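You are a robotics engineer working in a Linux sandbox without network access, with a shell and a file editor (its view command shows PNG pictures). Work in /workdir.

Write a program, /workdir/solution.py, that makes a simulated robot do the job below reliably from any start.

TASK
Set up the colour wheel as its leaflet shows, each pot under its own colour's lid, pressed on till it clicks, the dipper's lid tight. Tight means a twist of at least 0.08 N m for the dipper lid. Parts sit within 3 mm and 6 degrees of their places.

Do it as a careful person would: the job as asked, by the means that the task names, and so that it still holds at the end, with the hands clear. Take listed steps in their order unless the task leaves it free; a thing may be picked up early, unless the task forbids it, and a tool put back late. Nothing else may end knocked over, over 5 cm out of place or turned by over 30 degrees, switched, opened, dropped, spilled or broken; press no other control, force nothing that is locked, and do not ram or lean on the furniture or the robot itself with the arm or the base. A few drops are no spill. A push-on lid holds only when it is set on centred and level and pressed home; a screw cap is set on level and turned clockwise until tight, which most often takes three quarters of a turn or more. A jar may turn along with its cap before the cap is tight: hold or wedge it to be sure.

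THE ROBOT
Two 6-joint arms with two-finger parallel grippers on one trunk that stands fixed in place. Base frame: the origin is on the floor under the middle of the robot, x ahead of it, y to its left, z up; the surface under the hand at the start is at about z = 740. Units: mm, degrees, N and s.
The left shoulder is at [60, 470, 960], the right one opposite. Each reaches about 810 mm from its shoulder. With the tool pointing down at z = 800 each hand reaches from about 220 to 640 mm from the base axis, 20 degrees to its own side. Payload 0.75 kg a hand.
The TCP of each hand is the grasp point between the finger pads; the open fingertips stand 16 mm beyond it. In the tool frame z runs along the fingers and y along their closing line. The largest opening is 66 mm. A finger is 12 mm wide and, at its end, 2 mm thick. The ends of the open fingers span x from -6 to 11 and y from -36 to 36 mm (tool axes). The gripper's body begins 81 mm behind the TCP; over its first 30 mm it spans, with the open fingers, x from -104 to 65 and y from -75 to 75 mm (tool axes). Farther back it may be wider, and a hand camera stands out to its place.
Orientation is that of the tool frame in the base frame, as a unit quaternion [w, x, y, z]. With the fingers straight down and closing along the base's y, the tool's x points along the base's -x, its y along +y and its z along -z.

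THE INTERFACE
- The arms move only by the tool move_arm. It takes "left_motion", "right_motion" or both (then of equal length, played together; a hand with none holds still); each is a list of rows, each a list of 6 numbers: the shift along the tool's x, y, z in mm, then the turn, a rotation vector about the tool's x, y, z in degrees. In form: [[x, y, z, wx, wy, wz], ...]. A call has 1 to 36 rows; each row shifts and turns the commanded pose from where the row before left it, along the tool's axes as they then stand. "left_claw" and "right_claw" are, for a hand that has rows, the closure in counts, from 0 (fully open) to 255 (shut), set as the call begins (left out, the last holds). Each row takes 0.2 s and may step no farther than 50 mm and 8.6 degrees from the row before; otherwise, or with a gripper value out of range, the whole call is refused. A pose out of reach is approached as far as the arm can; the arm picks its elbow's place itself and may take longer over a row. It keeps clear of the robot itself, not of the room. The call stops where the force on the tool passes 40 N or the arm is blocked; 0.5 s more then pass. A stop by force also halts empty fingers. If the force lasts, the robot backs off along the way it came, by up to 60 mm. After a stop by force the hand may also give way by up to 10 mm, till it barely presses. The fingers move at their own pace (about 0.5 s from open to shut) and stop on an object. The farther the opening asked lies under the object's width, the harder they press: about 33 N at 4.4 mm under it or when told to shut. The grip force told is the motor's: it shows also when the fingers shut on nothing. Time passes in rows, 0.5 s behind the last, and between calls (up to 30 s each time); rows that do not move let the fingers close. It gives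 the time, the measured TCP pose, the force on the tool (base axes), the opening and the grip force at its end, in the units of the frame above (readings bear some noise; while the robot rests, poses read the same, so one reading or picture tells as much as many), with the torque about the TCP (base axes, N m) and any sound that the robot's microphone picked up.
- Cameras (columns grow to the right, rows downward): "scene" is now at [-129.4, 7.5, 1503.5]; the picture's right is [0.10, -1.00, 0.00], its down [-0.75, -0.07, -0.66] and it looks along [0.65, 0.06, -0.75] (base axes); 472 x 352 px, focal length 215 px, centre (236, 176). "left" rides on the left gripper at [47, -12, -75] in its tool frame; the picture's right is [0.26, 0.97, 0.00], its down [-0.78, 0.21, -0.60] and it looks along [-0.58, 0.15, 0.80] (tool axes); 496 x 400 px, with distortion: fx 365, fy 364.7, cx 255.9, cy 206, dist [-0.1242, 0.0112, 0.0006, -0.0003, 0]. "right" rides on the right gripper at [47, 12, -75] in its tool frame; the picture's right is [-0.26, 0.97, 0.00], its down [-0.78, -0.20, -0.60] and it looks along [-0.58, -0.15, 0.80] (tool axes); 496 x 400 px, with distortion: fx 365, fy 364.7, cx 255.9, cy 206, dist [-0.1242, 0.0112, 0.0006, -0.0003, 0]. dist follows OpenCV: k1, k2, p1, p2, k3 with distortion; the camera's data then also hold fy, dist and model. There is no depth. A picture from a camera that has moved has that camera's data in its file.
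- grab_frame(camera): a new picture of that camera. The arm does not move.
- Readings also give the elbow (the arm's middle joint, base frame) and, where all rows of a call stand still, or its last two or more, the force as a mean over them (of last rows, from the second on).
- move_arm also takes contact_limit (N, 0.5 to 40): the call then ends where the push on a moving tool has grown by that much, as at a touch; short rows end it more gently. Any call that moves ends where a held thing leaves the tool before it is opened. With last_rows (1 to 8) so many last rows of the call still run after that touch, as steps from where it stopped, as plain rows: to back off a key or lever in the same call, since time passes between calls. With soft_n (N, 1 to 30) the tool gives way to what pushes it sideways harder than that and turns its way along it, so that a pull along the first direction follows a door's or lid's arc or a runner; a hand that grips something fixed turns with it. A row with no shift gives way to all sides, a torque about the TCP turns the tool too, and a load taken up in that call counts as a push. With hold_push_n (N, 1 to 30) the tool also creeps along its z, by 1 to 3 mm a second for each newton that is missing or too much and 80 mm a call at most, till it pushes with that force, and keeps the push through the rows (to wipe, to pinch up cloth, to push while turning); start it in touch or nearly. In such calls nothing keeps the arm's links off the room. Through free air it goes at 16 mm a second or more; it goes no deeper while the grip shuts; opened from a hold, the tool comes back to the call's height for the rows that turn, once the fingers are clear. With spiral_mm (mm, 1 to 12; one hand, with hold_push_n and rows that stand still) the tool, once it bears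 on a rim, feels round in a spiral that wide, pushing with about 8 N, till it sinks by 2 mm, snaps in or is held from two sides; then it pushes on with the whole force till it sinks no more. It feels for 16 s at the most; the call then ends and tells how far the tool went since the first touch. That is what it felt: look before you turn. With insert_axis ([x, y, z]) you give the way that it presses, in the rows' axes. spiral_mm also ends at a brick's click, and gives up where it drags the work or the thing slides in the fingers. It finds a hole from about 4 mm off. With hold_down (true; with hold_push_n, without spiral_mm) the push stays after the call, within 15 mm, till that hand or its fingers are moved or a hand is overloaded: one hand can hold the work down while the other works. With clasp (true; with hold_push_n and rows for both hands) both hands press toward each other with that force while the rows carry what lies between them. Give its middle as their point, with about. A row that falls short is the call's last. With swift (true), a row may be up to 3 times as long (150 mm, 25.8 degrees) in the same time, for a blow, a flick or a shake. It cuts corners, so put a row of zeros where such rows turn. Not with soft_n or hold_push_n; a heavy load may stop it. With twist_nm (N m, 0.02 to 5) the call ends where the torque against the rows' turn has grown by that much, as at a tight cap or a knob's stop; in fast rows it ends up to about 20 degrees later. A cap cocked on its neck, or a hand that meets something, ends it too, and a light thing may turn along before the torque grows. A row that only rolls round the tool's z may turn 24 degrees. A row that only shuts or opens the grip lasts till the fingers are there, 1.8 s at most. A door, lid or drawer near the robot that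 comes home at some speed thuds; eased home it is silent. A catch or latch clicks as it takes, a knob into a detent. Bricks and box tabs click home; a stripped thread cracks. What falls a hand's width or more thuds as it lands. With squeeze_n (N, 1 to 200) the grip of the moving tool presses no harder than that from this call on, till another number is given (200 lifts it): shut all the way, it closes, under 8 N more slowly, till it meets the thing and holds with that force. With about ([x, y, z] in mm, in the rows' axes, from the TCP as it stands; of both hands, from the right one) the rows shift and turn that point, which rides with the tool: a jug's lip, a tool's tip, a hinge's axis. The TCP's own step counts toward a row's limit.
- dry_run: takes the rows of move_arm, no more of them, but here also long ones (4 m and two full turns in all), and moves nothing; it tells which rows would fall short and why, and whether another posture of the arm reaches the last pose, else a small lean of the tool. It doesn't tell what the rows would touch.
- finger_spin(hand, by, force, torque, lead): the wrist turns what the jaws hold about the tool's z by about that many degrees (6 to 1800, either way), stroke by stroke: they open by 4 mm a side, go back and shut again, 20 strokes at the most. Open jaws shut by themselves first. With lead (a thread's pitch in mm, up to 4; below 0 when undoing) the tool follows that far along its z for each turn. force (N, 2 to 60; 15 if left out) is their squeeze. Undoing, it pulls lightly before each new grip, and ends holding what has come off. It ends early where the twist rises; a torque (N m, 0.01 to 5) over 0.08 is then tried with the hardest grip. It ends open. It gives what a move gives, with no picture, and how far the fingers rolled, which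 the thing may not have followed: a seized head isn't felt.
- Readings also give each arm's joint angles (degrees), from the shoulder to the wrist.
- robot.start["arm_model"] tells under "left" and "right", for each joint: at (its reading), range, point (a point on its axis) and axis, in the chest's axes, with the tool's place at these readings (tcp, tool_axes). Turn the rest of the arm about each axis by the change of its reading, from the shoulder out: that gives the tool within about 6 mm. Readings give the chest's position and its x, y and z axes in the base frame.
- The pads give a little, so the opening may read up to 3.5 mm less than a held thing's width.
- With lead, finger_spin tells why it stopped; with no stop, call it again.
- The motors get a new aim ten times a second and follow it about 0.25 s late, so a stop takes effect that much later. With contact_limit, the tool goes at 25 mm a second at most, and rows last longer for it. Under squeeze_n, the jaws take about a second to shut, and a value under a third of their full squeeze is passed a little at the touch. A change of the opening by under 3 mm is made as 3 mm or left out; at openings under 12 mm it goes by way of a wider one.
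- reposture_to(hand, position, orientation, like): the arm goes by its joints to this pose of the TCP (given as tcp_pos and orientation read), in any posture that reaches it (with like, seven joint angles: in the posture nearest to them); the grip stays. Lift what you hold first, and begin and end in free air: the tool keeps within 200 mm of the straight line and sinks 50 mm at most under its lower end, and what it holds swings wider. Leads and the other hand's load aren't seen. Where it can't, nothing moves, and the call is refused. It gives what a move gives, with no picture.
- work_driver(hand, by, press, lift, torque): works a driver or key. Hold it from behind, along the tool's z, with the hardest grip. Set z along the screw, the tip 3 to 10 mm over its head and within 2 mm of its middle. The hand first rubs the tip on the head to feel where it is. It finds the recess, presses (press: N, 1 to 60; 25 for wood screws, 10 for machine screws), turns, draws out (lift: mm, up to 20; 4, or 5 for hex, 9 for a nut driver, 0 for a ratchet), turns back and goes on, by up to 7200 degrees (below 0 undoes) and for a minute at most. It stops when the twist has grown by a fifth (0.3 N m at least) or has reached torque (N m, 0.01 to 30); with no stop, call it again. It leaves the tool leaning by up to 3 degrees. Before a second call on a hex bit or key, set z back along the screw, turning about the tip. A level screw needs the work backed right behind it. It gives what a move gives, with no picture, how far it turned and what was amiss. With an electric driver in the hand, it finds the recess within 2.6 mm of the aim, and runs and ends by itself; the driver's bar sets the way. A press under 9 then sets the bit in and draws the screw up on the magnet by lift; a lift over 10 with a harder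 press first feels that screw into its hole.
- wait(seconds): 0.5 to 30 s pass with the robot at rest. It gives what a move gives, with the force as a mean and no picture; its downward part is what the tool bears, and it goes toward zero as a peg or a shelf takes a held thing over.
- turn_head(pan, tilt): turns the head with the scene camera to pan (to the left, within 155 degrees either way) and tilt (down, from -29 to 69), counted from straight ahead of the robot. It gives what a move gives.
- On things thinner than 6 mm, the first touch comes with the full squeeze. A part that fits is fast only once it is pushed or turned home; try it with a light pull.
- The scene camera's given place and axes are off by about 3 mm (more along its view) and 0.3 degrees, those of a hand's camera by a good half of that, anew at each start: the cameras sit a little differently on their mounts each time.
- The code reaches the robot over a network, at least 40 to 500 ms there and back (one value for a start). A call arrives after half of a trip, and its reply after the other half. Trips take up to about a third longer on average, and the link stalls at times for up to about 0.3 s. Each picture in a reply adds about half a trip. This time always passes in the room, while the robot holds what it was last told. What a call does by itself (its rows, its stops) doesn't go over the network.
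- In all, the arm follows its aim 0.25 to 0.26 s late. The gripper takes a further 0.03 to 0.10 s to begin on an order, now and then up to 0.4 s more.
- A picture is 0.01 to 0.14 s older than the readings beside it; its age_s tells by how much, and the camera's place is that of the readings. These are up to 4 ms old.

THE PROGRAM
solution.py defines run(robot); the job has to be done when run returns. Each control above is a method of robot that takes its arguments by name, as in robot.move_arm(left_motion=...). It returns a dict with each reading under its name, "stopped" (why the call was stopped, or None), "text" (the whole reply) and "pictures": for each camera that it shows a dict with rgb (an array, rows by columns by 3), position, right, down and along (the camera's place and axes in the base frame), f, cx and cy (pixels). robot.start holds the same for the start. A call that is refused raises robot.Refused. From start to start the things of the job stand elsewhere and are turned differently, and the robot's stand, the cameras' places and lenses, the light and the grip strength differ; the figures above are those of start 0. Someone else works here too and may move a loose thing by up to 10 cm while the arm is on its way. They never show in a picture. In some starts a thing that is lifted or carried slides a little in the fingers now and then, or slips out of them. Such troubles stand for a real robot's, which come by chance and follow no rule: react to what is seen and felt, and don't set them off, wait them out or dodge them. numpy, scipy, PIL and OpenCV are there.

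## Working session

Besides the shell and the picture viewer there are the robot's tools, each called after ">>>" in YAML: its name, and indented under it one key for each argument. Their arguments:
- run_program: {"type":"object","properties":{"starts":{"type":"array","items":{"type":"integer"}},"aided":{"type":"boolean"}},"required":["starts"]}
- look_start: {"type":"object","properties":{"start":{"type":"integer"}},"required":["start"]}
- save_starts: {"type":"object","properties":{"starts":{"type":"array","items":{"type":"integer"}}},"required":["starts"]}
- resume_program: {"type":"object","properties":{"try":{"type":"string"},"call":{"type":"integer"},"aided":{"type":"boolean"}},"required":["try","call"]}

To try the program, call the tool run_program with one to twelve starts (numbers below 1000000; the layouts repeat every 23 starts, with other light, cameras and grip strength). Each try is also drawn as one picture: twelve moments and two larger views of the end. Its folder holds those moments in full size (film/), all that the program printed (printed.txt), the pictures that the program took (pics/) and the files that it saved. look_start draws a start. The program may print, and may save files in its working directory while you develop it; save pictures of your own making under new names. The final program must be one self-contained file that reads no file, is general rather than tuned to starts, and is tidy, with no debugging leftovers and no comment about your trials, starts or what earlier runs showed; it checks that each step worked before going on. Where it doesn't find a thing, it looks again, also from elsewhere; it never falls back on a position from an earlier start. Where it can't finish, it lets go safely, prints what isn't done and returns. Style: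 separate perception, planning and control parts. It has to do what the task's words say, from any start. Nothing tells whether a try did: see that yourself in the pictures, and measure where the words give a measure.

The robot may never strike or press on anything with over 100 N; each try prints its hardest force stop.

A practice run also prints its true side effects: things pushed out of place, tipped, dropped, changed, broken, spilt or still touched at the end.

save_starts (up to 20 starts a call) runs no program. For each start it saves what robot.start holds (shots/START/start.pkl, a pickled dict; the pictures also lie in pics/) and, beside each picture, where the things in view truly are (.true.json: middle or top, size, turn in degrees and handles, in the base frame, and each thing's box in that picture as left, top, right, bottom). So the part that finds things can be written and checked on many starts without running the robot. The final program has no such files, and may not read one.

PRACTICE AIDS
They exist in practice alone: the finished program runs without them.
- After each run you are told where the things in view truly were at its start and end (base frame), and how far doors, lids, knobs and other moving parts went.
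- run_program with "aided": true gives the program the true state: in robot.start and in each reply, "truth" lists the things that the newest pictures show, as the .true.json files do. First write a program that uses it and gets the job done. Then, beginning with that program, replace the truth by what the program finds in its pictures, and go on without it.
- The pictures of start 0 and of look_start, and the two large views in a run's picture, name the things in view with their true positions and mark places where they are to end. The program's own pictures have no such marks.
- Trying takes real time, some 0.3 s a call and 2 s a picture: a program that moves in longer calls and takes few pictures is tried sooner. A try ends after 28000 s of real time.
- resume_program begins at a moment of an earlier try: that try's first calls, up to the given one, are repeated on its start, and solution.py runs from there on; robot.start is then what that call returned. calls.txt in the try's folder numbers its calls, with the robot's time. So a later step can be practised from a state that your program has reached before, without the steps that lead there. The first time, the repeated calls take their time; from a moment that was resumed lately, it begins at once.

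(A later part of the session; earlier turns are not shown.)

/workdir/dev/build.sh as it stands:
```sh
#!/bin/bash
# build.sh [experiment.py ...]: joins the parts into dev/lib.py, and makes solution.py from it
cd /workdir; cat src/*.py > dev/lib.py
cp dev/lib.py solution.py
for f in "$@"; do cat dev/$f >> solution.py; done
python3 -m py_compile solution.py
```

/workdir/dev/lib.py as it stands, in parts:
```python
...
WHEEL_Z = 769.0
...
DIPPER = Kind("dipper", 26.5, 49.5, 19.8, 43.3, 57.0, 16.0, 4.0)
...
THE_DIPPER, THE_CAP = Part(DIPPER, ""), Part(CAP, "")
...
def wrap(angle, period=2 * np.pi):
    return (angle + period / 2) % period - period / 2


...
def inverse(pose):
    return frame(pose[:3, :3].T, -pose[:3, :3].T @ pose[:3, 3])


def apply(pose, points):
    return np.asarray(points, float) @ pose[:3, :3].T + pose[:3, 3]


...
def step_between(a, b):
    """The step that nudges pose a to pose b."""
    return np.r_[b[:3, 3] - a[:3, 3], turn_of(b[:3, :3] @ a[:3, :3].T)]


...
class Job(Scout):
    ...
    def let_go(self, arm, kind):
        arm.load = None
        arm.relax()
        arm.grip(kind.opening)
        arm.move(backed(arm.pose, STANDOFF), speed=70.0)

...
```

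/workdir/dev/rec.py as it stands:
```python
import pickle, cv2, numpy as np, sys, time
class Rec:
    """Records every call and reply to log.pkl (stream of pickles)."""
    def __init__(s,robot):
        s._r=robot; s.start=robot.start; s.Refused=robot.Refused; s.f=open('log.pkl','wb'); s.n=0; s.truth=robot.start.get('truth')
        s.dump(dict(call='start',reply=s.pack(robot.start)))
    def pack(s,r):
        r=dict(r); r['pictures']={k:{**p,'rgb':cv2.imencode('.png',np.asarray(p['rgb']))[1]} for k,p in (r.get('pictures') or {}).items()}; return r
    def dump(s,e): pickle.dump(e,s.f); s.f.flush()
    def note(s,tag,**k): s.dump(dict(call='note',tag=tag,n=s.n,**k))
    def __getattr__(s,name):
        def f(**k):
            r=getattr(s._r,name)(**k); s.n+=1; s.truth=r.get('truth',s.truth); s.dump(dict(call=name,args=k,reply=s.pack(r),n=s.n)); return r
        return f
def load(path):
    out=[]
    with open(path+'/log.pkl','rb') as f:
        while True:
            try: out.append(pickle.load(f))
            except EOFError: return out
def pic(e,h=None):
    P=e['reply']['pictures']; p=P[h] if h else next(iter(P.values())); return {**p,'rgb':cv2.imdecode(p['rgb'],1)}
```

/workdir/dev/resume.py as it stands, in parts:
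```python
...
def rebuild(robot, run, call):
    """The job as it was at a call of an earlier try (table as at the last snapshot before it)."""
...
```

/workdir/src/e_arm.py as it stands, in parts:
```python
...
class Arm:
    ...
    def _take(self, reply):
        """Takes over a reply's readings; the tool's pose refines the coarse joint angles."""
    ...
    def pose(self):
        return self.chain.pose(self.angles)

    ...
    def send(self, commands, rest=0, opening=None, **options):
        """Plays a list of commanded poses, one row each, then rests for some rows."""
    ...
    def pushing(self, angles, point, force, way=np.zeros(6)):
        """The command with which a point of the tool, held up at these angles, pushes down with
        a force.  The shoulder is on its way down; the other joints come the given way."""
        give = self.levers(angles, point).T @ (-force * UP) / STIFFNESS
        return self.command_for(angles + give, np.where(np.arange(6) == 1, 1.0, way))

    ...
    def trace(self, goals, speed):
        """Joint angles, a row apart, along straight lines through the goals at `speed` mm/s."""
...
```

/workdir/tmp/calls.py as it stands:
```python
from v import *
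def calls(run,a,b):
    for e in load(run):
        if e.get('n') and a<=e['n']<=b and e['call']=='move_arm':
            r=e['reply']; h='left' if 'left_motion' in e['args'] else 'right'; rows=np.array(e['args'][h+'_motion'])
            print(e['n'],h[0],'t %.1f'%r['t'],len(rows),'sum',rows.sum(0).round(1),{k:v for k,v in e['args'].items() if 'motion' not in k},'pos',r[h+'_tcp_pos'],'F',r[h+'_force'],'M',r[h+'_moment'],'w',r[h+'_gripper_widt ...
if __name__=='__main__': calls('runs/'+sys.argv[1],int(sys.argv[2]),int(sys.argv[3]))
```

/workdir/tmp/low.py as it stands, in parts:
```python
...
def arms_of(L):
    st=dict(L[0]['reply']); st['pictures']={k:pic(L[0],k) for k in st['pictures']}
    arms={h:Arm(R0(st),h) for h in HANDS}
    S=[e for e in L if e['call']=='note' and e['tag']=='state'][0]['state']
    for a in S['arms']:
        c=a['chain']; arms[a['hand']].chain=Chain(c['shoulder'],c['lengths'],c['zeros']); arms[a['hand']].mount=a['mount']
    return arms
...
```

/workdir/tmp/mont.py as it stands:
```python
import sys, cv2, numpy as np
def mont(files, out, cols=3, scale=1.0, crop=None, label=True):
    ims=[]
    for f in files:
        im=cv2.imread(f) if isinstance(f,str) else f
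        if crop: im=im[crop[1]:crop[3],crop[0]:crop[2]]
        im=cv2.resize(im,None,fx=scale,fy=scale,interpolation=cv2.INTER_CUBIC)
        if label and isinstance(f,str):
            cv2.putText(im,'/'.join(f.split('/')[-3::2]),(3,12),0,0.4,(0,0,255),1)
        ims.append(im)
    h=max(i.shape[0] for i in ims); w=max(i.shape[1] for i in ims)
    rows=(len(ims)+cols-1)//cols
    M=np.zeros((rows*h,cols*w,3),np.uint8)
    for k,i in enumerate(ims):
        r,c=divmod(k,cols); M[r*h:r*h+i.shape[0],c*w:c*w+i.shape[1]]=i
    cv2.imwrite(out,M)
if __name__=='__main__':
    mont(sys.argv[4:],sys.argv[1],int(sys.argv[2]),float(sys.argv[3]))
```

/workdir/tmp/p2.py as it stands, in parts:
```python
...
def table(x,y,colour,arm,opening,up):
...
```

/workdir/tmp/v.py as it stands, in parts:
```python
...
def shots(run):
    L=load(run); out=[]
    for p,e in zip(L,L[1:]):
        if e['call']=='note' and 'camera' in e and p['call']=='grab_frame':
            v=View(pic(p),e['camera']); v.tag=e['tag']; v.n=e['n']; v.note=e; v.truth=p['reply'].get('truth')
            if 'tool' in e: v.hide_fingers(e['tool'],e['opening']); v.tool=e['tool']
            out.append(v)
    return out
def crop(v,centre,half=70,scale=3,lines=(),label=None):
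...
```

```bash
cd /workdir && python3 tmp/calls.py 021_start1 100 118 | cut -c1-200; cat tmp/low.py; for s in 0 7 8 13 20 21 22; do python3 tmp/sum.py 021_start$s | grep "dipper:"; done
```

```text
100 l t 145.6 6 sum [ 9.7 -9.9 27.4  0.2  0.7  0.7] {} pos [510.4, 7.0, 821.3] F [0.4, -0.4, 1.5] M [0.08, 0.05, 0.03] w 43.5 25.6  
101 l t 146.4 1 sum [-0.9  0.1 -0.5 -0.4  0.1 -0. ] {} pos [509.9, 8.6, 816.6] F [-5.9, 6.9, 0.1] M [-0.06, -0.03, 0.03] w 43.5 25.2  
102 l t 147.3 1 sum [-10.4   0.3 -14.1  -0.5  -1.7   0.4] {} pos [510.3, 7.4, 817.0] F [3.5, -3.3, -1.5] M [0.06, -0.02, 0.01] w 43.5 25.4  
103 l t 148.1 1 sum [ 0.9 -0.8 -0.7  0.1  0.4  0.1] {} pos [509.7, 7.4, 817.1] F [4.7, -5.1, -2.7] M [-0.04, -0.04, -0.01] w 43.5 25.3  
104 l t 148.9 1 sum [-1.1 -0.  -0.6 -0.  -0.3 -0. ] {} pos [508.6, 7.9, 816.9] F [0.5, -0.1, -2.5] M [-0.05, -0.06, -0.03] w 43.5 25.0  
105 l t 149.7 1 sum [-0.6  5.4 -0.9 -0.3 -0.4 -0.4] {} pos [511.0, 6.4, 819.8] F [4.5, -3.9, -2.4] M [0.03, 0.1, 0.02] w 43.5 25.3  
106 l t 150.5 1 sum [10.6 -7.1 14.7  0.5  2.1  0.5] {} pos [510.3, 7.1, 818.5] F [-0.3, 0.9, 0.6] M [-0.04, 0.03, 0.02] w 43.5 24.9  
107 l t 151.5 2 sum [ 4.5  9.8  4.4  0.6 -0.5 -1.4] {} pos [512.0, 6.9, 818.0] F [0.8, -1.1, 0.9] M [0.08, 0.03, 0.01] w 43.5 24.6  
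108 l t 152.5 1 sum [-2.7 -9.7 -0.7  0.2  0.3  0.9] {} pos [508.7, 6.9, 813.8] F [-0.2, 0.6, -0.4] M [0.03, 0.0, 0.03] w 43.5 24.8  
109 l t 153.3 1 sum [ -9.   11.2 -15.   -0.7  -1.7  -0.7] {} pos [510.4, 7.5, 813.1] F [3.0, -4.1, -3.2] M [0.06, 0.04, 0.03] w 43.5 25.6  
110 l t 154.2 1 sum [ -1.1 -10.4   0.7   0.3   0.1   0.9] {} pos [509.5, 6.4, 813.4] F [5.3, -5.2, -1.8] M [0.05, 0.01, 0.0] w 43.5 25.3  
111 l t 155.5 3 sum [17.2  8.5 23.4  0.2  1.3 -1.1] {} pos [510.8, 6.2, 812.8] F [-1.5, 0.9, 11.9] M [0.18, 0.39, -0.15] w 43.5 24.7  
112 l t 156.3 1 sum [-11.5  -8.6 -13.6  -3.   -1.7  -6.8] {} pos [510.4, 6.3, 813.4] F [2.5, -1.7, 3.7] M [0.15, 0.31, -0.21] w 43.5 25.0  
113 l t 157.3 2 sum [ 8.1  9.2 10.9  6.   1.6 14.3] {} pos [511.2, 6.8, 812.4] F [-9.7, 8.7, 5.4] M [0.15, 0.01, 0.16] w 43.5 24.9  
114 l t 158.5 3 sum [ -8.8  -9.1 -10.9  -8.4  -1.8 -20.8] {} pos [510.5, 6.1, 806.1] F [8.3, -6.9, -2.0] M [-0.02, 0.09, -0.46] w 43.5 24.3  
115 l t 159.5 2 sum [ 7.1  9.6 11.3  5.4  1.6 13.4] {} pos [512.3, 10.5, 806.4] F [-6.9, 7.0, 0.1] M [-0.06, -0.09, 0.41] w 43.5 25.0  
116 l t 160.3 1 sum [-3.2 -0.5 -6.9 -0.4 -0.5 -0.7] {} pos [512.3, 10.6, 806.5] F [0.5, -1.6, -1.9] M [-0.05, -0.13, 0.15] w 43.5 24.7  
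117 l t 161.9 4 sum [0. 0. 0. 0. 0. 0.] {'squeeze_n': 200.0, 'left_claw': 37} pos [511.6, 10.9, 806.4] F [-3.2, 3.3, -1.4] M [-0.07, -0.03, 0.01] w 56.4 0.0  
118 l t 163.7 6 sum [ -5.7   5.6 -56.   -0.2   0.2   0. ] {} pos [506.5, 23.5, 855.0] F [6.7, -6.8, -1.4] M [-0.04, -0.05, 0.08] w 56.4 0.1  
from v import *
import re
class R0:
    def __init__(s,start): s.start=start
def arms_of(L):
    st=dict(L[0]['reply']); st['pictures']={k:pic(L[0],k) for k in st['pictures']}
    arms={h:Arm(R0(st),h) for h in HANDS}
    S=[e for e in L if e['call']=='note' and e['tag']=='state'][0]['state']
    for a in S['arms']:
        c=a['chain']; arms[a['hand']].chain=Chain(c['shoulder'],c['lengths'],c['zeros']); arms[a['hand']].mount=a['mount']
    return arms
if __name__=='__main__':
  for run in sys.argv[1:]:
    L=load('runs/'+run); arms=arms_of(L); byn={e['n']:e for e in L if e['call']=='move_arm'}
    prev=None
    for l in open('runs/%s/trace.txt'%run):
        s=l[5:].strip()
        if s.startswith('> install'): name=s[10:]
        if s.startswith('< settle'): prev=s
        if s.startswith('< lower'):
            n=int(l[:5]); a=arms['left' if s.split()[2]=='L' else 'right']
            f=lambda t: np.array([float(x) for x in t.split()])
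            g=re.findall(r'\[([^\]]*)\]',prev); point=f(g[1]); res=f(g[2])
            a._take(byn[n-1]['reply']); p0=apply(a.pose,point); q0=a.angles; a._take(byn[n]['reply']); p1=apply(a.pose,point)
            err=p1-(p0+res); rdir=unit((p0-a.chain.shoulder)*[1,1,0]); tdir=np.cross(UP,rdir)
            print(run[4:],n,name.ljust(11),a.hand[0],'res %.1f'%np.hypot(*res[:2]),'end r %5.1f t %5.1f'%(err@rdir,err@tdir),'|%.1f|'%np.hypot(*err[:2]),'short',s.split('= ')[1],'dq',np.degrees(a.angles-q0).round(2))
80 dipper: P(0.0,L,16) low 8.33 WIG 2.35 
80 dipper: P(3.5,L,31) low 12.37 WIG 12.47 low 11.78 WIG 11.78 low 4.15 
80 dipper: P(4.1,L,16,via) low 2.17 P(0.0,R,16) low -0.13 
116 dipper: P(3.4,L,31) low 9.09 WIG 1.94 
80 dipper: P(4.0,L,8,via) low 0.42 P(0.0,R,8) low 0.25 
94 dipper: P(0.5,L,16) low 9.88 WIG 8.81 low 8.60 WIG 8.60 low 7.67 WIG 7.06 low 8.67 WIG 8.62 SEAT-NO low -0.19 P(0.5,L,22) low -0.93 
80 dipper: P(6.7,L,27,via) low 5.54 LOCATE_FOOT-NO P(0.0,R,8) low 8.11 WIG 0.72 
```

```bash
cd /workdir && cat > tmp/s2.py <<'EOF'
from v import *
ims=[]
V=shots('runs/021_start1')
cal=[v for v in V if v.tag=='calibrate']
for v in (cal[8],cal[7]): ims.append(crop(v,[508.3,8.3,769],70,3,label='socket'))
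for v in V:
    if v.tag=='locate_foot' and v.n<91: ims.append(crop(v,[621.2,327.6,770],70,3,label='foot %d'%v.n))
v=[v for v in V if v.n==119][0]; ims.append(crop(v,[509,13,785],140,1.5,label='after'))
cv2.imwrite('tmp/a.png',np.vstack([np.hstack(ims[:3]),np.hstack(ims[3:6])]))
EOF
python3 tmp/s2.py
```

```text
(no output)
```

View /workdir/tmp/a.png

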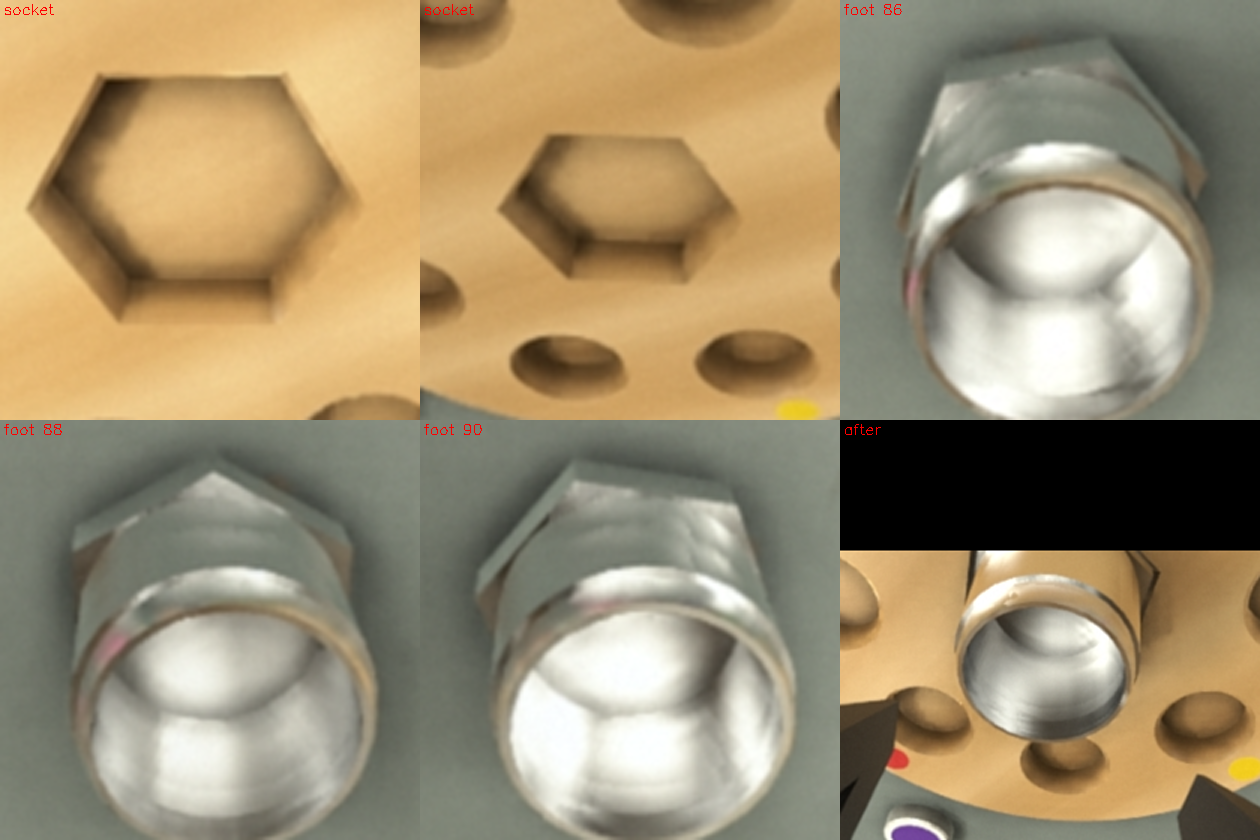

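```bash
cd /workdir && cat > tmp/d4.py <<'EOF'
from low import *
for run in sys.argv[1:]:
    L=load('runs/'+run); arms=arms_of(L); byn={e['n']:e for e in L if e['call'] in('move_arm','grab_frame')}
    for l in open('runs/%s/trace.txt'%run):
        s=l[5:].strip()
        if s.startswith('> install'): name=s[10:]
        if l[:5].strip().isdigit() and int(l[:5])>=80 and 'name' in dir() and name=='dipper':
            n=int(l[:5])
            if s.startswith('< check_seat'):
                T={e['name']:e for e in byn[n]['reply']['truth']}; a=arms['left' if s.split()[2]=='L' else 'right']
                a._take(byn[n-1]['reply']); R0_=a.pose; d,w=T.get('water dipper'),T.get('colour wheel disc'); seat=True
            if s.startswith('< hover'): seat=False
            if s.startswith('< lower') and seat and d and w:
                out=[]; m=n
                while byn[m]['call']=='move_arm' and not any('claw' in k for k in byn[m]['args']):
                    a._take(byn[m]['reply']); st=step_between(R0_,a.pose)
                    out.append('%.0f°/%.1f'%(wrap(d['yaw']-w['yaw']+np.degrees(st[5]),60),a.pose[2,3]-z0 if out else float(s.split('= ')[1]))); 
                    if len(out)==1: z0=a.pose[2,3]-float(s.split('= ')[1])
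                    m+=1
                    if len(out)>6: break
                print(run,n,a.hand[0],'tilt',d['tilt'],' '.join(out))
EOF
python3 tmp/d4.py 017_start{2,3,6,10} 021_start{0,1,3,4,5,7,8,9,13,20,21,22}
```

```text
017_start2 112 l tilt 1 -1°/7.3 6°/3.9 -0°/4.2
017_start3 104 l tilt 0 -0°/2.1
017_start6 130 r tilt 1 0°/0.7
017_start10 134 r tilt 0 0°/-1.6
021_start0 106 l tilt 0 -1°/8.3 6°/3.0 -0°/2.3 -0°/2.7
021_start1 111 l tilt 0 1°/7.6 9°/8.0 -6°/7.5 15°/0.5 2°/1.2 2°/1.3
021_start3 109 l tilt 1 1°/7.8 9°/7.8 -7°/5.5 15°/3.3 2°/0.4 2°/0.4
021_start4 113 l tilt 1 -1°/6.8 7°/6.4 -8°/5.6 13°/3.8 0°/-1.1 -0°/-1.0
021_start5 107 l tilt 1 -1°/8.6 7°/8.4 -7°/4.5 -1°/4.3 -1°/4.3
021_start7 104 l tilt 1 -2°/12.4 6°/12.2 -9°/12.2 13°/12.3 -17°/12.3 -2°/12.4 -2°/12.5
021_start7 121 l tilt 2 -2°/11.8 6°/11.8 -10°/11.9 13°/12.1 -17°/11.9 -2°/12.0 -2°/11.8
021_start7 139 l tilt 2 -2°/4.2 -2°/4.2
021_start8 133 r tilt 0 2°/-0.1 2°/-0.1
021_start9 120 l tilt 1 -1°/6.8 7°/7.3 -7°/4.8 13°/2.4 0°/-0.2 0°/-0.2
021_start13 144 l tilt 1 -1°/9.1 7°/8.8 -8°/4.9 -2°/1.9 -2°/2.7
021_start20 134 r tilt 1 -2°/0.2 -2°/-0.3
021_start21 124 l tilt 0 -1°/9.9 6°/10.3 -9°/9.9 14°/9.5 -16°/8.9 -2°/8.9 -1°/8.8
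021_start21 143 l tilt 4 -5°/8.6 3°/9.1 -13°/8.8 10°/8.6 -20°/9.0 -5°/8.6 -5°/8.6
021_start21 159 l tilt 4 -6°/7.7 2°/7.5 -13°/7.2 9°/7.2 -20°/7.2 -6°/7.2 -5°/7.1
021_start21 178 l tilt 1 -6°/8.7 2°/8.6 -14°/8.4 8°/8.5 -21°/8.4 -7°/8.5 -6°/8.6
021_start21 214 l tilt 1 -1°/-0.9 -1°/-1.4
021_start22 144 r tilt 0 0°/8.1 7°/5.0 1°/0.7 1°/0.6
```

```bash
cd /workdir && cat > dev/x_d1.py <<'EOF'

def run(robot):
    np.set_printoptions(precision=1, suppress=True)
    t = robot.start['t']
    import glob
    RUNS = {'021_start1': 111, '021_start3': 109, '021_start13': 144, '021_start21': 124, '021_start5': 107}
    name = [r for r, c in RUNS.items() if any(e.get('n') == c and e['call'] == 'move_arm' and abs(e['reply']['t'] - t) < 0.3 and np.allclose(e['reply']['left_tcp_pos'], robot.start['left_tcp_pos'], atol=3) for e in load('/workdir/runs/' + r))][0]
    job = rebuild(robot, name, RUNS[name])
    arm = job.arms[0]
    z0 = arm.pose[2, 3]
    seat = job.table.seat(THE_DIPPER)
    foot = apply(inverse(arm.pose), np.r_[seat[:2, 3], WHEEL_Z - 3])
    if MODE == 'push':
        angles = arm.angles
        for force in (8, 13, 18):
            arm.send([arm.pushing(angles, foot, force - less) for less in (3, 0)])
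            print(name, force, 'sank %.1f' % (z0 - arm.pose[2, 3]), apply(arm.pose, foot), arm.reply['left_force'])
            if z0 - arm.pose[2, 3] > 6: break
    job.let_go(arm, DIPPER)
    r = robot.grab_frame(camera='left')
    print([(e['name'], e['centre'], e['tilt'], e['yaw']) for e in r['truth'] if e['name'] in ('water dipper', 'colour wheel disc')])
MODE = 'open'
EOF
dev/build.sh resume.py x_d1.py
```

```text
(no output)
```

>>> resume_program:
  try: "021_start1"
  call: 111
  aided: true

```text
start 1: the program ran to its end; ended at 160 s after 4 calls; force stops 0; side effects: none; picture: runs/022_start1/film.png
truly, at the start (base frame, mm): colour wheel disc middle [510.0, 10.0, 760.0], turned -90.0 degrees; yellow paint pot middle [380.0, 12.0, 757.0], turned -96.0 degrees; orange paint pot middle [651.0, 188.0, 769.0], turned -71.0 degrees; red paint pot middle [448.0, 196.0, 769.0], turned 104.0 degrees; pink paint pot middle [569.0, 226.0, 769.0], turned -90.0 degrees; purple paint pot middle [354.0, 272.0, 757.0], turned 89.0 degrees; blue paint pot middle [440.0, 277.0, 769.0], turned -152.0 degrees; teal paint pot middle [506.0, 218.0, 769.0], turned 82.0 degrees; green paint pot middle [444.0, 347.0, 769.0], turned 143.0 degrees; water dipper middle [623.0, 329.0, 777.0], turned 30.0 degrees; yellow pot lid middle [504.0, -269.0, 757.0], turned 128.0 degrees; orange pot lid middle [374.0, -303.0, 745.0], turned 36.0 degrees; red pot lid middle [654.0, -165.0, 757.0], turned 63.0 degrees; pink pot lid middle [472.0, -154.0, 757.0], turned 1.0 degrees; purple pot lid middle [560.0, -129.0, 757.0], turned 7.0 degrees; blue pot lid middle [433.0, -206.0, 757.0], turned -90.0 degrees
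truly, at the end (base frame, mm): colour wheel disc middle [510.0, 10.0, 760.0], turned -90.0 degrees; yellow paint pot middle [380.0, 12.0, 757.0], turned -96.0 degrees; orange paint pot middle [651.0, 188.0, 769.0], turned -71.0 degrees; red paint pot middle [448.0, 196.0, 769.0], turned 104.0 degrees; pink paint pot middle [569.0, 226.0, 769.0], turned -90.0 degrees; purple paint pot middle [354.0, 272.0, 757.0], turned 89.0 degrees; blue paint pot middle [440.0, 277.0, 769.0], turned -152.0 degrees; teal paint pot middle [506.0, 218.0, 769.0], turned 82.0 degrees; green paint pot middle [444.0, 347.0, 769.0], turned 143.0 degrees; water dipper middle [510.0, 10.0, 782.0], turned -30.0 degrees; yellow pot lid middle [504.0, -269.0, 757.0], turned 128.0 degrees; orange pot lid middle [374.0, -303.0, 745.0], turned 36.0 degrees; red pot lid middle [654.0, -165.0, 757.0], turned 63.0 degrees; pink pot lid middle [472.0, -154.0, 757.0], turned 1.0 degrees; purple pot lid middle [560.0, -129.0, 757.0], turned 7.0 degrees; blue pot lid middle [433.0, -206.0, 757.0], turned -90.0 degrees
[('colour wheel disc', [510.0, 10.0, 760.0], 0, -90.0), ('water dipper', [510.0, 10.0, 782.0], 0, -30.0)]
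```

>>> resume_program:
  try: "021_start13"
  call: 144
  aided: true

```text
start 13: the program ran to its end; ended at 241 s after 4 calls; force stops 0; side effects: none; picture: runs/023_start13/film.png
truly, at the start (base frame, mm): colour wheel disc middle [510.0, -40.0, 760.0], turned -90.0 degrees; yellow paint pot middle [445.0, 110.0, 769.0], turned -67.0 degrees; orange paint pot middle [654.0, 154.0, 769.0], turned -171.0 degrees; red paint pot middle [347.0, 115.0, 755.0], turned -91.0 degrees; pink paint pot middle [645.0, 91.0, 769.0], turned 51.0 degrees; purple paint pot middle [377.0, 163.0, 757.0], turned 70.0 degrees; blue paint pot middle [334.0, 379.0, 755.0], turned 102.0 degrees; teal paint pot middle [435.0, 279.0, 769.0], turned 75.0 degrees; green paint pot middle [453.0, 224.0, 769.0], turned -92.0 degrees; water dipper middle [538.0, 318.0, 777.0], turned -163.0 degrees; yellow pot lid middle [346.0, -403.0, 745.0], turned 119.0 degrees; orange pot lid middle [484.0, -418.0, 757.0], turned 156.0 degrees; red pot lid middle [633.0, -234.0, 757.0], turned -118.0 degrees; pink pot lid middle [327.0, -149.0, 745.0], turned 117.0 degrees; purple pot lid middle [563.0, -253.0, 757.0], turned -112.0 degrees; blue pot lid middle [349.0, -240.0, 745.0], turned -147.0 degrees
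truly, at the end (base frame, mm): colour wheel disc middle [510.0, -40.0, 760.0], turned -90.0 degrees; yellow paint pot middle [445.0, 110.0, 769.0], turned -67.0 degrees; red paint pot middle [347.0, 115.0, 755.0], turned -91.0 degrees; purple paint pot middle [377.0, 163.0, 757.0], turned 70.0 degrees; blue paint pot middle [334.0, 379.0, 755.0], turned 102.0 degrees; teal paint pot middle [435.0, 279.0, 769.0], turned 75.0 degrees; green paint pot middle [453.0, 224.0, 769.0], turned -92.0 degrees; water dipper middle [510.0, -40.0, 782.0], turned -150.0 degrees; yellow pot lid middle [346.0, -403.0, 745.0], turned 119.0 degrees; orange pot lid middle [484.0, -418.0, 757.0], turned 156.0 degrees; red pot lid middle [633.0, -234.0, 757.0], turned -118.0 degrees; pink pot lid middle [327.0, -149.0, 745.0], turned 117.0 degrees; blue pot lid middle [349.0, -240.0, 745.0], turned -147.0 degrees; teal pot lid middle [468.0, -254.0, 757.0], turned 92.0 degrees; green pot lid middle [458.0, -199.0, 757.0], turned -41.0 degrees; dipper lid middle [550.0, -323.0, 758.0], turned 24.0 degrees
[('colour wheel disc', [510.0, -40.0, 760.0], 0, -90.0), ('water dipper', [510.0, -40.0, 782.0], 0, -150.0)]
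```

>>> resume_program:
  try: "021_start21"
  call: 124
  aided: true

```text
start 21: the program ran to its end; ended at 194 s after 4 calls; force stops 0; side effects: none; picture: runs/024_start21/film.png
truly, at the start (base frame, mm): colour wheel disc middle [517.0, 40.0, 760.0], turned -90.0 degrees; yellow paint pot middle [471.0, 228.0, 769.0], turned -148.0 degrees; orange paint pot middle [669.0, 68.0, 769.0], turned 70.0 degrees; red paint pot middle [409.0, 274.0, 769.0], turned 81.0 degrees; pink paint pot middle [661.0, 185.0, 769.0], turned -146.0 degrees; purple paint pot middle [359.0, 351.0, 755.0], turned 90.0 degrees; blue paint pot middle [460.0, 378.0, 769.0], turned -95.0 degrees; teal paint pot middle [335.0, 297.0, 757.0], turned 26.0 degrees; green paint pot middle [443.0, 323.0, 769.0], turned -90.0 degrees; water dipper middle [545.0, 395.0, 777.0], turned -58.0 degrees; yellow pot lid middle [393.0, -220.0, 753.0], turned -81.0 degrees; orange pot lid middle [479.0, -314.0, 757.0], turned -130.0 degrees; red pot lid middle [608.0, -164.0, 757.0], turned -11.0 degrees; pink pot lid middle [274.0, -48.0, 745.0], turned -121.0 degrees; purple pot lid middle [666.0, -95.0, 757.0], turned 84.0 degrees; blue pot lid middle [364.0, -21.0, 745.0], turned -19.0 degrees
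truly, at the end (base frame, mm): colour wheel disc middle [517.0, 40.0, 760.0], turned -90.0 degrees; yellow paint pot middle [471.0, 228.0, 769.0], turned -148.0 degrees; red paint pot middle [409.0, 274.0, 769.0], turned 81.0 degrees; pink paint pot middle [661.0, 185.0, 769.0], turned -146.0 degrees; purple paint pot middle [359.0, 351.0, 755.0], turned 90.0 degrees; blue paint pot middle [460.0, 378.0, 769.0], turned -95.0 degrees; teal paint pot middle [335.0, 297.0, 757.0], turned 26.0 degrees; green paint pot middle [443.0, 323.0, 769.0], turned -90.0 degrees; water dipper middle [518.0, 40.0, 782.0], turned -91.0 degrees; yellow pot lid middle [393.0, -220.0, 753.0], turned -81.0 degrees; orange pot lid middle [479.0, -314.0, 757.0], turned -130.0 degrees; red pot lid middle [608.0, -164.0, 757.0], turned -11.0 degrees; pink pot lid middle [274.0, -48.0, 745.0], turned -121.0 degrees; purple pot lid middle [666.0, -95.0, 757.0], turned 84.0 degrees; blue pot lid middle [364.0, -21.0, 745.0], turned -19.0 degrees; teal pot lid middle [396.0, -111.0, 754.0], turned 61.0 degrees
[('colour wheel disc', [517.0, 40.0, 760.0], 0, -90.0), ('water dipper', [518.0, 40.0, 782.0], 0, -91.0)]
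```

```bash
cd /workdir && python3 tmp/sum.py 021_start0 021_start7 021_start8 021_start13 021_start20 021_start21 021_start22 | sed 's/!stopped in row //; s/ pot:/:/; s/!snap//' | cut -c1-330
```

```text
021_start0 FIND_WHEEL 
80 dipper: P(0.0,L,16) low 8.33 WIG 2.35 
112 dipper lid: P(2.9,R,31) low 1.84 WIG 1.32 sF sF sF sF sF sT 
196 pink: P(3.5,L,35) low 0.40 
219 red: P(2.2,L,22) PICK-NO P(1.5,L,22) low 0.14 
250 orange: P(2.1,L,27) low -1.62 
274 yellow: P(2.0,L,22) low -0.15 
298 green: P(0.9,L,16) low -0.65 
325 teal: P(0.0,L,8) low 7.92 WIG 0.16 
353 blue: P(0.0,L,0) low 2.00 
382 purple: P(0.0,L,8) low 6.75 WIG -1.55 
410 green lid: P(4.0,R,8,via) low 1.22 P(0.0,L,16) low 3.12   
464 teal lid: P(2.6,L,31) low 4.25 WIG 1.92   
510 blue lid: P(5.0,R,35) low 4.39 WIG 0.60   
560 purple lid: P(0.8,R,22) low 0.99   
593 pink lid: P(1.1,R,22) low 1.48   
629 red lid: P(1.7,R,27) low 0.96   
663 orange lid: P(4.0,R,31) low 1.45   
696 yellow lid: P(5.6,R,0,via) low 1.40 P(1.5,L,22) low 5.50 WIG 2.88  
021_start7 FIND_WHEEL 
80 dipper: P(3.5,L,31) low 12.37 WIG 12.47 low 11.78 WIG 11.78 low 4.15 
143 dipper lid: P(0.3,R,16) low 1.02 WIG 1.35 sF sF sF sF sF sF sT 
232 pink: P(3.3,L,35) low 3.30 
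258 red: P(4.0,L,8,via) low 0.70 P(0.0,R,8) low -1.78 
302 orange: P(4.8,L,22,via) low 1.63 P(0.3,R,22) low 0.29 
352 yellow: P(3.1,R,27) low 0.02 
372 green: P(4.1,L,31) CHECK_SEAT-NO FIND_WHEEL CHECK_SEAT-NO FIND_WHEEL CHECK_SEAT-NO FIND_WHEEL CHECK_SEAT-NO FIND_WHEEL SEAT-NO low -0.14 P(1.6,L,27) CHECK_SEAT-NO FIND_WHEEL low 7.27 WIG -0.85 
457 teal: P(1.1,L,16) low -1.20 
481 blue: P(0.0,L,16) low 9.18 WIG 0.86 
510 purple: P(1.1,L,22) low 10.03 WIG -0.13 
540 green lid: P(3.9,R,31) low 6.38 WIG 6.64 low 7.85 WIG 4.88 SEAT-NO low 0.70 P(3.4,L,31) low 4.09 WIG 1.26   
653 teal lid: P(3.0,R,27) low 1.56   
688 blue lid: P(0.6,R,16) low 1.18   
718 purple lid: P(0.0,R,16) low 3.22   
748 pink lid: P(1.4,R,16) low 0.83   
777 red lid: P(0.4,R,22) low 4.90 WIG 1.67   
819 orange lid: P(0.7,R,16) low 4.12 WIG 3.00   
857 yellow lid: P(3.6,R,27) low 4.67 WIG 1.88  
021_start8 FIND_WHEEL 
80 dipper: P(4.1,L,16,via) low 2.17 P(0.0,R,16) low -0.13 
137 dipper lid: P(0.0,R,16) low 1.63 WIG -0.01 sF sF sF sF sF sF sT 
218 pink: P(7.5,L,31,via) low 1.31 P(0.0,R,0) low -0.77 
262 red: P(4.0,L,8,via) low 0.01 P(0.0,R,8) low 6.85 WIG 0.02 
313 orange: P(4.3,L,16,via) low 0.69 P(0.0,R,16) low 0.10 
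356 yellow: P(4.4,L,8,via) low 1.79 P(0.4,R,22) low 8.72 WIG 2.51 
409 green: P(3.3,R,35) low 7.14 WIG 0.94 
443 teal: P(2.7,L,27) low 0.58 
472 blue: P(1.2,L,22) low -0.20 
493 purple: P(12.9,R,-46,via) low 0.25 P(0.0,R,0) low 7.54 WIG -0.66 
546 green lid: P(1.3,R,22) low 1.80   
582 teal lid: P(1.4,R,16) low 1.51   
620 blue lid: P(0.0,R,8) low 0.62   
660 purple lid: P(0.2,R,16) low 4.03 WIG 1.01   
695 pink lid: P(0.0,R,8) low 1.27   
722 red lid: P(0.0,R,8) low 1.06   
752 orange lid: P(5.3,R,-25,via) low 0.07 P(0.0,R,16) low 2.03   
805 yellow lid: P(2.0,R,22) low 2.40  
021_start13 FIND_WHEEL 
116 dipper: P(3.4,L,31) low 9.09 WIG 1.94 
151 dipper lid: P(0.4,R,16) low 2.49 WIG 0.25 INSPECT-NO P(0.3,R,22) low 0.92 WIG -0.21 sF sF sF sF sF sF sT 
278 pink: P(4.3,L,40) low 8.89 WIG 3.39 
306 red: P(6.8,L,-90,via) PICK-NO P(7.0,L,-90,via) low 2.35 P(12.8,L,55,via) low 0.37 P(0.0,R,8) low 9.20 WIG 0.71 
386 orange: P(7.1,L,31,via) low 1.96 P(0.3,R,22) low -0.08 
434 yellow: P(4.2,R,35) low 8.56 WIG 1.24 
467 green: P(4.5,L,35) CHECK_SEAT-NO FIND_WHEEL CHECK_SEAT-NO FIND_WHEEL CHECK_SEAT-NO FIND_WHEEL CHECK_SEAT-NO FIND_WHEEL SEAT-NO low 0.25 P(3.8,L,31) low 0.24 
534 teal: P(1.0,L,22) low 1.69 
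559 blue: P(6.6,L,-90,via) low 2.39 P(12.2,L,50,via) low 2.66 P(0.0,L,16) low 7.93 WIG -0.73 
626 purple: P(1.0,L,22) low 0.81 
650 green lid: P(4.4,R,35) low 1.76   
685 teal lid: P(3.3,R,31) low 6.36 WIG 2.28   
717 blue lid: P(1.7,R,22) low 4.55 WIG 1.27   
752 purple lid: P(0.0,R,8) low 1.20   
787 pink lid: P(0.0,R,8) low 1.74   
818 red lid: P(0.2,R,16) low 1.24   
853 orange lid: P(0.5,R,16) low 1.35   
890 yellow lid: P(3.7,R,31) low 5.07 WIG 2.84  
021_start20 FIND_WHEEL 
80 dipper: P(4.0,L,8,via) low 0.42 P(0.0,R,8) low 0.25 
138 dipper lid: P(0.0,R,16) low 3.03 WIG 0.81 sF sF sF sF sF sF sT 
224 pink: P(3.2,R,31) low 1.82 
246 red: P(4.8,R,35) low 7.60 WIG -0.58 
276 orange: P(21.1,R,55,via) low 0.41 P(0.1,R,8) low -1.15 
317 yellow: P(0.4,R,22) low -0.61 
340 green: P(10.2,L,-60,via) low 2.20 P(12.0,R,50,via) PICK-NO P(6.4,R,90,via) low 4.50 P(13.4,R,-38,via) low 0.11 P(0.5,R,16) low 0.11 
438 teal: P(1.3,R,27) low 0.84 
466 blue: P(4.3,L,35) low 8.68 WIG 2.60 
497 purple: P(0.3,R,16) low -1.16 
523 green lid: P(1.2,R,16) low 1.76   
556 teal lid: P(0.6,R,8) low 0.95   
588 blue lid: P(0.0,R,0) low 0.48   
620 purple lid: P(0.0,R,0) low 1.23   
655 pink lid: P(0.1,R,0) low 2.08   
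690 red lid: P(0.0,R,16) low 2.78   
724 orange lid: P(0.6,R,0) low 1.65   
761 yellow lid: P(0.5,R,16) low 1.49  
021_start21 FIND_WHEEL 
94 dipper: P(0.5,L,16) low 9.88 WIG 8.81 low 8.60 WIG 8.60 low 7.67 WIG 7.06 low 8.67 WIG 8.62 SEAT-NO low -0.19 P(0.5,L,22) low -0.93 
218 dipper lid: P(2.5,R,31) low 1.29 WIG 1.35 sF sF sF sF sF sT 
296 pink: P(1.3,L,27) PICK-NO P(0.3,L,22) low 11.90 WIG 12.02 low 11.09 WIG 11.02 low 8.19 WIG 0.69 
370 red: P(4.1,L,31) low 7.25 WIG 4.04 
399 orange: P(17.9,L,50,via) low 35.72 P(3.2,R,35) CHECK_SEAT-NO FIND_WHEEL low 12.46 WIG 5.05 INSPECT-NO P(4.7,R,40) PICK-NO P(4.7,R,40) PICK-NO P(4.6,R,40) PICK-NO P(4.7,R,40) PICK-NO P(4.7,R,40) PICK-NO P(4.8,R,40) PICK-NO
021_start22 FIND_WHEEL 
80 dipper: P(6.7,L,27,via) low 5.54 LOCATE_FOOT-NO P(0.0,R,8) low 8.11 WIG 0.72 
150 dipper lid: P(0.0,R,16) low 0.62 WIG 0.96 sF sF sF sF sF sT 
228 pink: P(5.6,R,40) low 2.35 
255 red: P(0.0,R,16) low 9.01 WIG 2.38 
286 orange: P(4.4,L,22,via) low -0.26 P(0.0,R,8) low 7.92 WIG 2.19 
340 yellow: P(4.1,L,8,via) low 1.50 P(0.1,R,16) low 7.76 WIG 0.59 
387 green: P(4.3,L,8,via) low 1.63 P(0.3,R,22) low 0.82 
436 teal: P(0.4,R,22) low -0.61 
463 blue: P(16.7,L,-46,via) low 0.19 P(0.3,R,22) low 8.45 WIG 2.57 
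513 purple: P(4.0,L,8,via) low 1.87 P(0.0,R,0) low -0.38 
563 green lid: P(0.6,R,16) low 1.54   
593 teal lid: P(0.6,R,16) low 3.10   
624 blue lid: P(0.0,R,8) low 3.45 WIG 2.18   
664 purple lid: P(0.0,R,0) low 1.58   
694 pink lid: P(1.6,R,22) low 3.61 WIG 2.50   
732 red lid: P(0.0,R,16) low 1.05   
764 orange lid: P(0.0,R,8) low 1.24   
793 yellow lid: P(1.2,R,16) low 1.79  
```

```bash
cd /workdir && awk '$1>=399 && $1<=470' runs/021_start21/trace.txt | cut -c1-190; python3 tmp/calls.py 021_start21 404 424 | cut -c1-200
```

```text
 399   wheel True [ 0.3 -0.3 -0. ] 0.0
 399   < recognise red pot [523.2 -26.7 790.9]<0.0@-12 [3.  3.  3.  0.1 0.1 0. ] = [522.8 -26.6 791.4]<0.4@-102 ([519.0, -30.0, 774.0], 0, 123.0)
 399   < inspect L red pot = True
 399  < install = None
 399  > install orange pot
 399   > carry orange pot
 401    < recognise orange pot [674.4  69.  786. ]<0.0@140 = [673.5  68.9 786.1]<0.0@144 ([669.0, 68.0, 769.0], 0, 70.0)
 401    < locate orange pot = None
 401    plan orange pot [673.5  68.9 786.1]<0.0@144 Move(17.9 L lean 50 goal [357.8 122.6 774. ]<0.0@0)
 404    < recognise orange pot [673.5  68.9 786.1]<0.0@144 = [674.2  70.7 786.4]<0.1@153 ([669.0, 68.0, 769.0], 0, 70.0)
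 407    < settle L [669.9  74.3 788.7]<129.9@-40 [ 3.2  0.  16.5] = [-0.4 -0.5 -0.6]
 408    < pick L orange pot [-4.3  3.6  2.3]<130.0@-40 = True
 408    > set_down L [357.8 122.6 774. ]<0.0@0
 412     < recognise orange pot [377.6 127.5 818.5]<0.7@-178 [3.  3.  3.  0.1 0.1 0. ] = [379.6 128.6 818.2]<3.3@-143 ([377.0, 126.0, 803.0], 0, -50.0)
 412     < hover L [363.3 124.6 776.7]<130.3@-160 = 
 426     < settle L [356.3 119.2 783.4]<127.8@71 [26.5 -0.7 25.2] = [ -2.7  -9.7 -37.9]
 429     < lower L [356.3 119.2 776.9]<127.8@71 = 35.72
 432     < let_go L pot = None
 432    < set_down = None
 432   < carry = None
 432   > carry orange pot
 435    < recognise orange pot [359.3 132.2 774. ]<0.0@0 = None ([353.0, 135.0, 757.0], 0, -26.0)
 438    < recognise orange pot [359.3 132.2 774. ]<0.0@0 = None ([353.0, 135.0, 757.0], 0, -26.0)
 441    < recognise orange pot [359.3 132.2 774. ]<0.0@0 = None ([353.0, 135.0, 757.0], 0, -26.0)
 444    < recognise orange pot [359.3 132.2 774. ]<0.0@0 = None ([397.0, 134.0, 757.0], 0, -13.0)
 448    < recognise orange pot [400.  135.2 774. ]<0.0@-133 = [400.  135.2 774. ]<0.0@-133 ([397.0, 134.0, 757.0], 0, -13.0)
 448    < locate orange pot = None
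 448    plan orange pot [400.  135.2 774. ]<0.0@-133 Move(3.2 R lean 35 goal None)
 453    < recognise orange pot [400.  135.2 774. ]<0.0@-133 = [400.9 135.1 774.1]<0.0@-122 ([397.0, 134.0, 757.0], 0, -13.0)
 457    < settle R [399.6 132.7 777. ]<145.0@60 [ 3.2  0.  16.5] = [0.5 1.2 1.2]
 458    < pick R orange pot [-1.3 -2.3  2.9]<145.0@60 = True
 458    > seat R
 462     < recognise orange pot [564.3 -12.2 835.9]<0.4@-74 [3.  3.  3.  0.1 0.1 0. ] = [564.3 -12.1 836.3]<1.0@-70 ([561.0, -13.0, 818.0], 1, -24.0)
 462     < hover R [569.9  -9.2 795.4]<145.8@49 = 
 462     wheel False [0. 0. 0.] 0.0
 462     < check_seat R = False
 465     wheel False [0. 0. 0.] 0.0
 467     wheel True [8.2 0.3 0.3] -0.5
 467     < find_wheel R = [532.3  41.6 769.2]<0.2@1
 470     < recognise orange pot [572.2 -11.8 833.2]<0.5@29 [3.  3.  3.  0.1 0.1 0. ] = [572.2 -11.8 833.2]<0.5@33 ([568.0, -13.0, 815.0], 1, -24.0)
 470     < hover R [577.6  -9.4 795.2]<146.2@48 = 
 470     wheel True [ 1.2 -0.9 -0.1] 1.1
 470     < check_seat R = True
405 l t 600.0 7 sum [12.7 -7.1 49.3  0.5  0.3  0.2] {} pos [663.9, 64.9, 785.7] F [-7.4, 4.7, 2.3] M [-0.03, -0.1, 0.01] w 40.0 0.1  
406 l t 600.9 1 sum [-6.4  9.5 -5.3 -0.7 -0.7 -0.4] {} pos [665.3, 65.7, 787.0] F [1.9, -0.8, -0.9] M [-0.02, 0.11, 0.0] w 40.0 0.0  
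407 l t 602.0 1 sum [10.6 -5.4  5.5  0.7  1.1 -0. ] {} pos [665.1, 66.7, 785.9] F [-1.8, 1.0, 1.6] M [0.02, 0.01, -0.03] w 40.0 0.1  
408 l t 603.7 4 sum [0. 0. 0. 0. 0. 0.] {'squeeze_n': 200.0, 'left_claw': 255} pos [664.8, 66.8, 785.2] F [-7.2, 3.9, 3.4] M [-0.01, -0.09, 0.0] w 28.5 32.4  
409 l t 605.6 6 sum [-74.7   4.1 -58.6  -0.6  -1.7   0. ] {} pos [664.2, 66.6, 852.9] F [0.9, -0.6, -3.4] M [-0.01, -0.06, -0.05] w 28.5 33.0  
410 l t 610.8 22 sum [  28.7 -238.2    4.2   71.6    3.3   99.8] {} pos [377.4, 128.2, 858.0] F [-2.4, 1.9, 0.8] M [0.01, -0.06, 0.09] w 28.5 33.0  
411 l t 612.3 4 sum [34.9  1.3 20.5 -0.8  0.7  0. ] {} pos [379.0, 129.5, 818.0] F [-4.7, 2.8, 1.0] M [0.04, 0.1, 0.03] w 28.5 33.2  
413 l t 618.9 36 sum [-10.8   8.3   8.8  75.2   0.3  61.5] {} pos [356.1, 132.0, 806.7] F [0.0, 0.9, 1.0] M [-0.04, -0.05, 0.06] w 28.5 33.5  
414 l t 619.9 17 sum [29.6  5.5 12.9 25.2  0.4 21.1] {} pos [355.8, 133.5, 807.0] F [2.9, -1.9, -1.2] M [-0.05, -0.06, 0.04] w 28.5 32.2  
415 l t 627.8 36 sum [-17.5   1.8  -9.  -21.6   1.3 -18.4] {} pos [351.1, 136.1, 834.4] F [-5.2, 4.9, 0.6] M [-0.04, -0.05, 0.1] w 28.5 32.4  
416 l t 632.1 18 sum [10.2 -0.7 -1.1 21.9 -0.6 19.2] {} pos [358.8, 134.9, 827.3] F [-4.8, 4.6, 0.7] M [-0.07, -0.05, 0.06] w 28.5 33.0  
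417 l t 640.1 36 sum [-14.6   3.3  -2.1 -20.7   0.7 -18. ] {} pos [350.6, 135.1, 839.8] F [-5.7, 4.2, 1.5] M [0.05, -0.04, 0.1] w 28.4 32.9  
418 l t 644.2 17 sum [16.1  0.3  2.7 20.6 -1.  18.6] {} pos [359.0, 133.1, 826.0] F [-3.3, 4.4, 0.8] M [-0.01, -0.07, 0.01] w 28.4 32.9  
419 l t 652.1 36 sum [-14.4   3.2  -2.4 -21.9   0.9 -18.9] {} pos [350.6, 135.5, 838.7] F [-5.1, 3.7, -0.1] M [-0.01, -0.03, 0.06] w 28.4 33.4  
420 l t 656.5 18 sum [15.9  0.4  3.  21.9 -1.2 19.5] {} pos [359.0, 133.0, 823.8] F [-1.9, 0.8, -0.3] M [0.02, 0.0, 0.03] w 28.4 33.0  
421 l t 664.4 36 sum [-13.1   3.3  -1.8 -21.    0.9 -17.9] {} pos [352.1, 133.6, 835.0] F [-5.6, 4.2, 0.8] M [0.0, -0.06, 0.08] w 28.4 33.4  
422 l t 668.5 17 sum [14.7  0.2  2.4 20.9 -1.2 18.4] {} pos [359.8, 131.4, 822.4] F [-4.1, 3.8, 0.5] M [-0.02, -0.03, 0.08] w 28.4 32.8  
423 l t 676.4 36 sum [-13.    3.   -2.  -22.1   1.1 -18.9] {} pos [351.7, 132.9, 833.9] F [-4.9, 4.4, 1.4] M [-0.01, -0.04, 0.11] w 28.4 32.8  
424 l t 680.8 18 sum [14.5  0.6  2.6 22.  -1.4 19.4] {} pos [359.0, 131.1, 821.2] F [-3.8, 4.6, 1.0] M [0.0, 0.0, 0.04] w 28.4 33.2  
```

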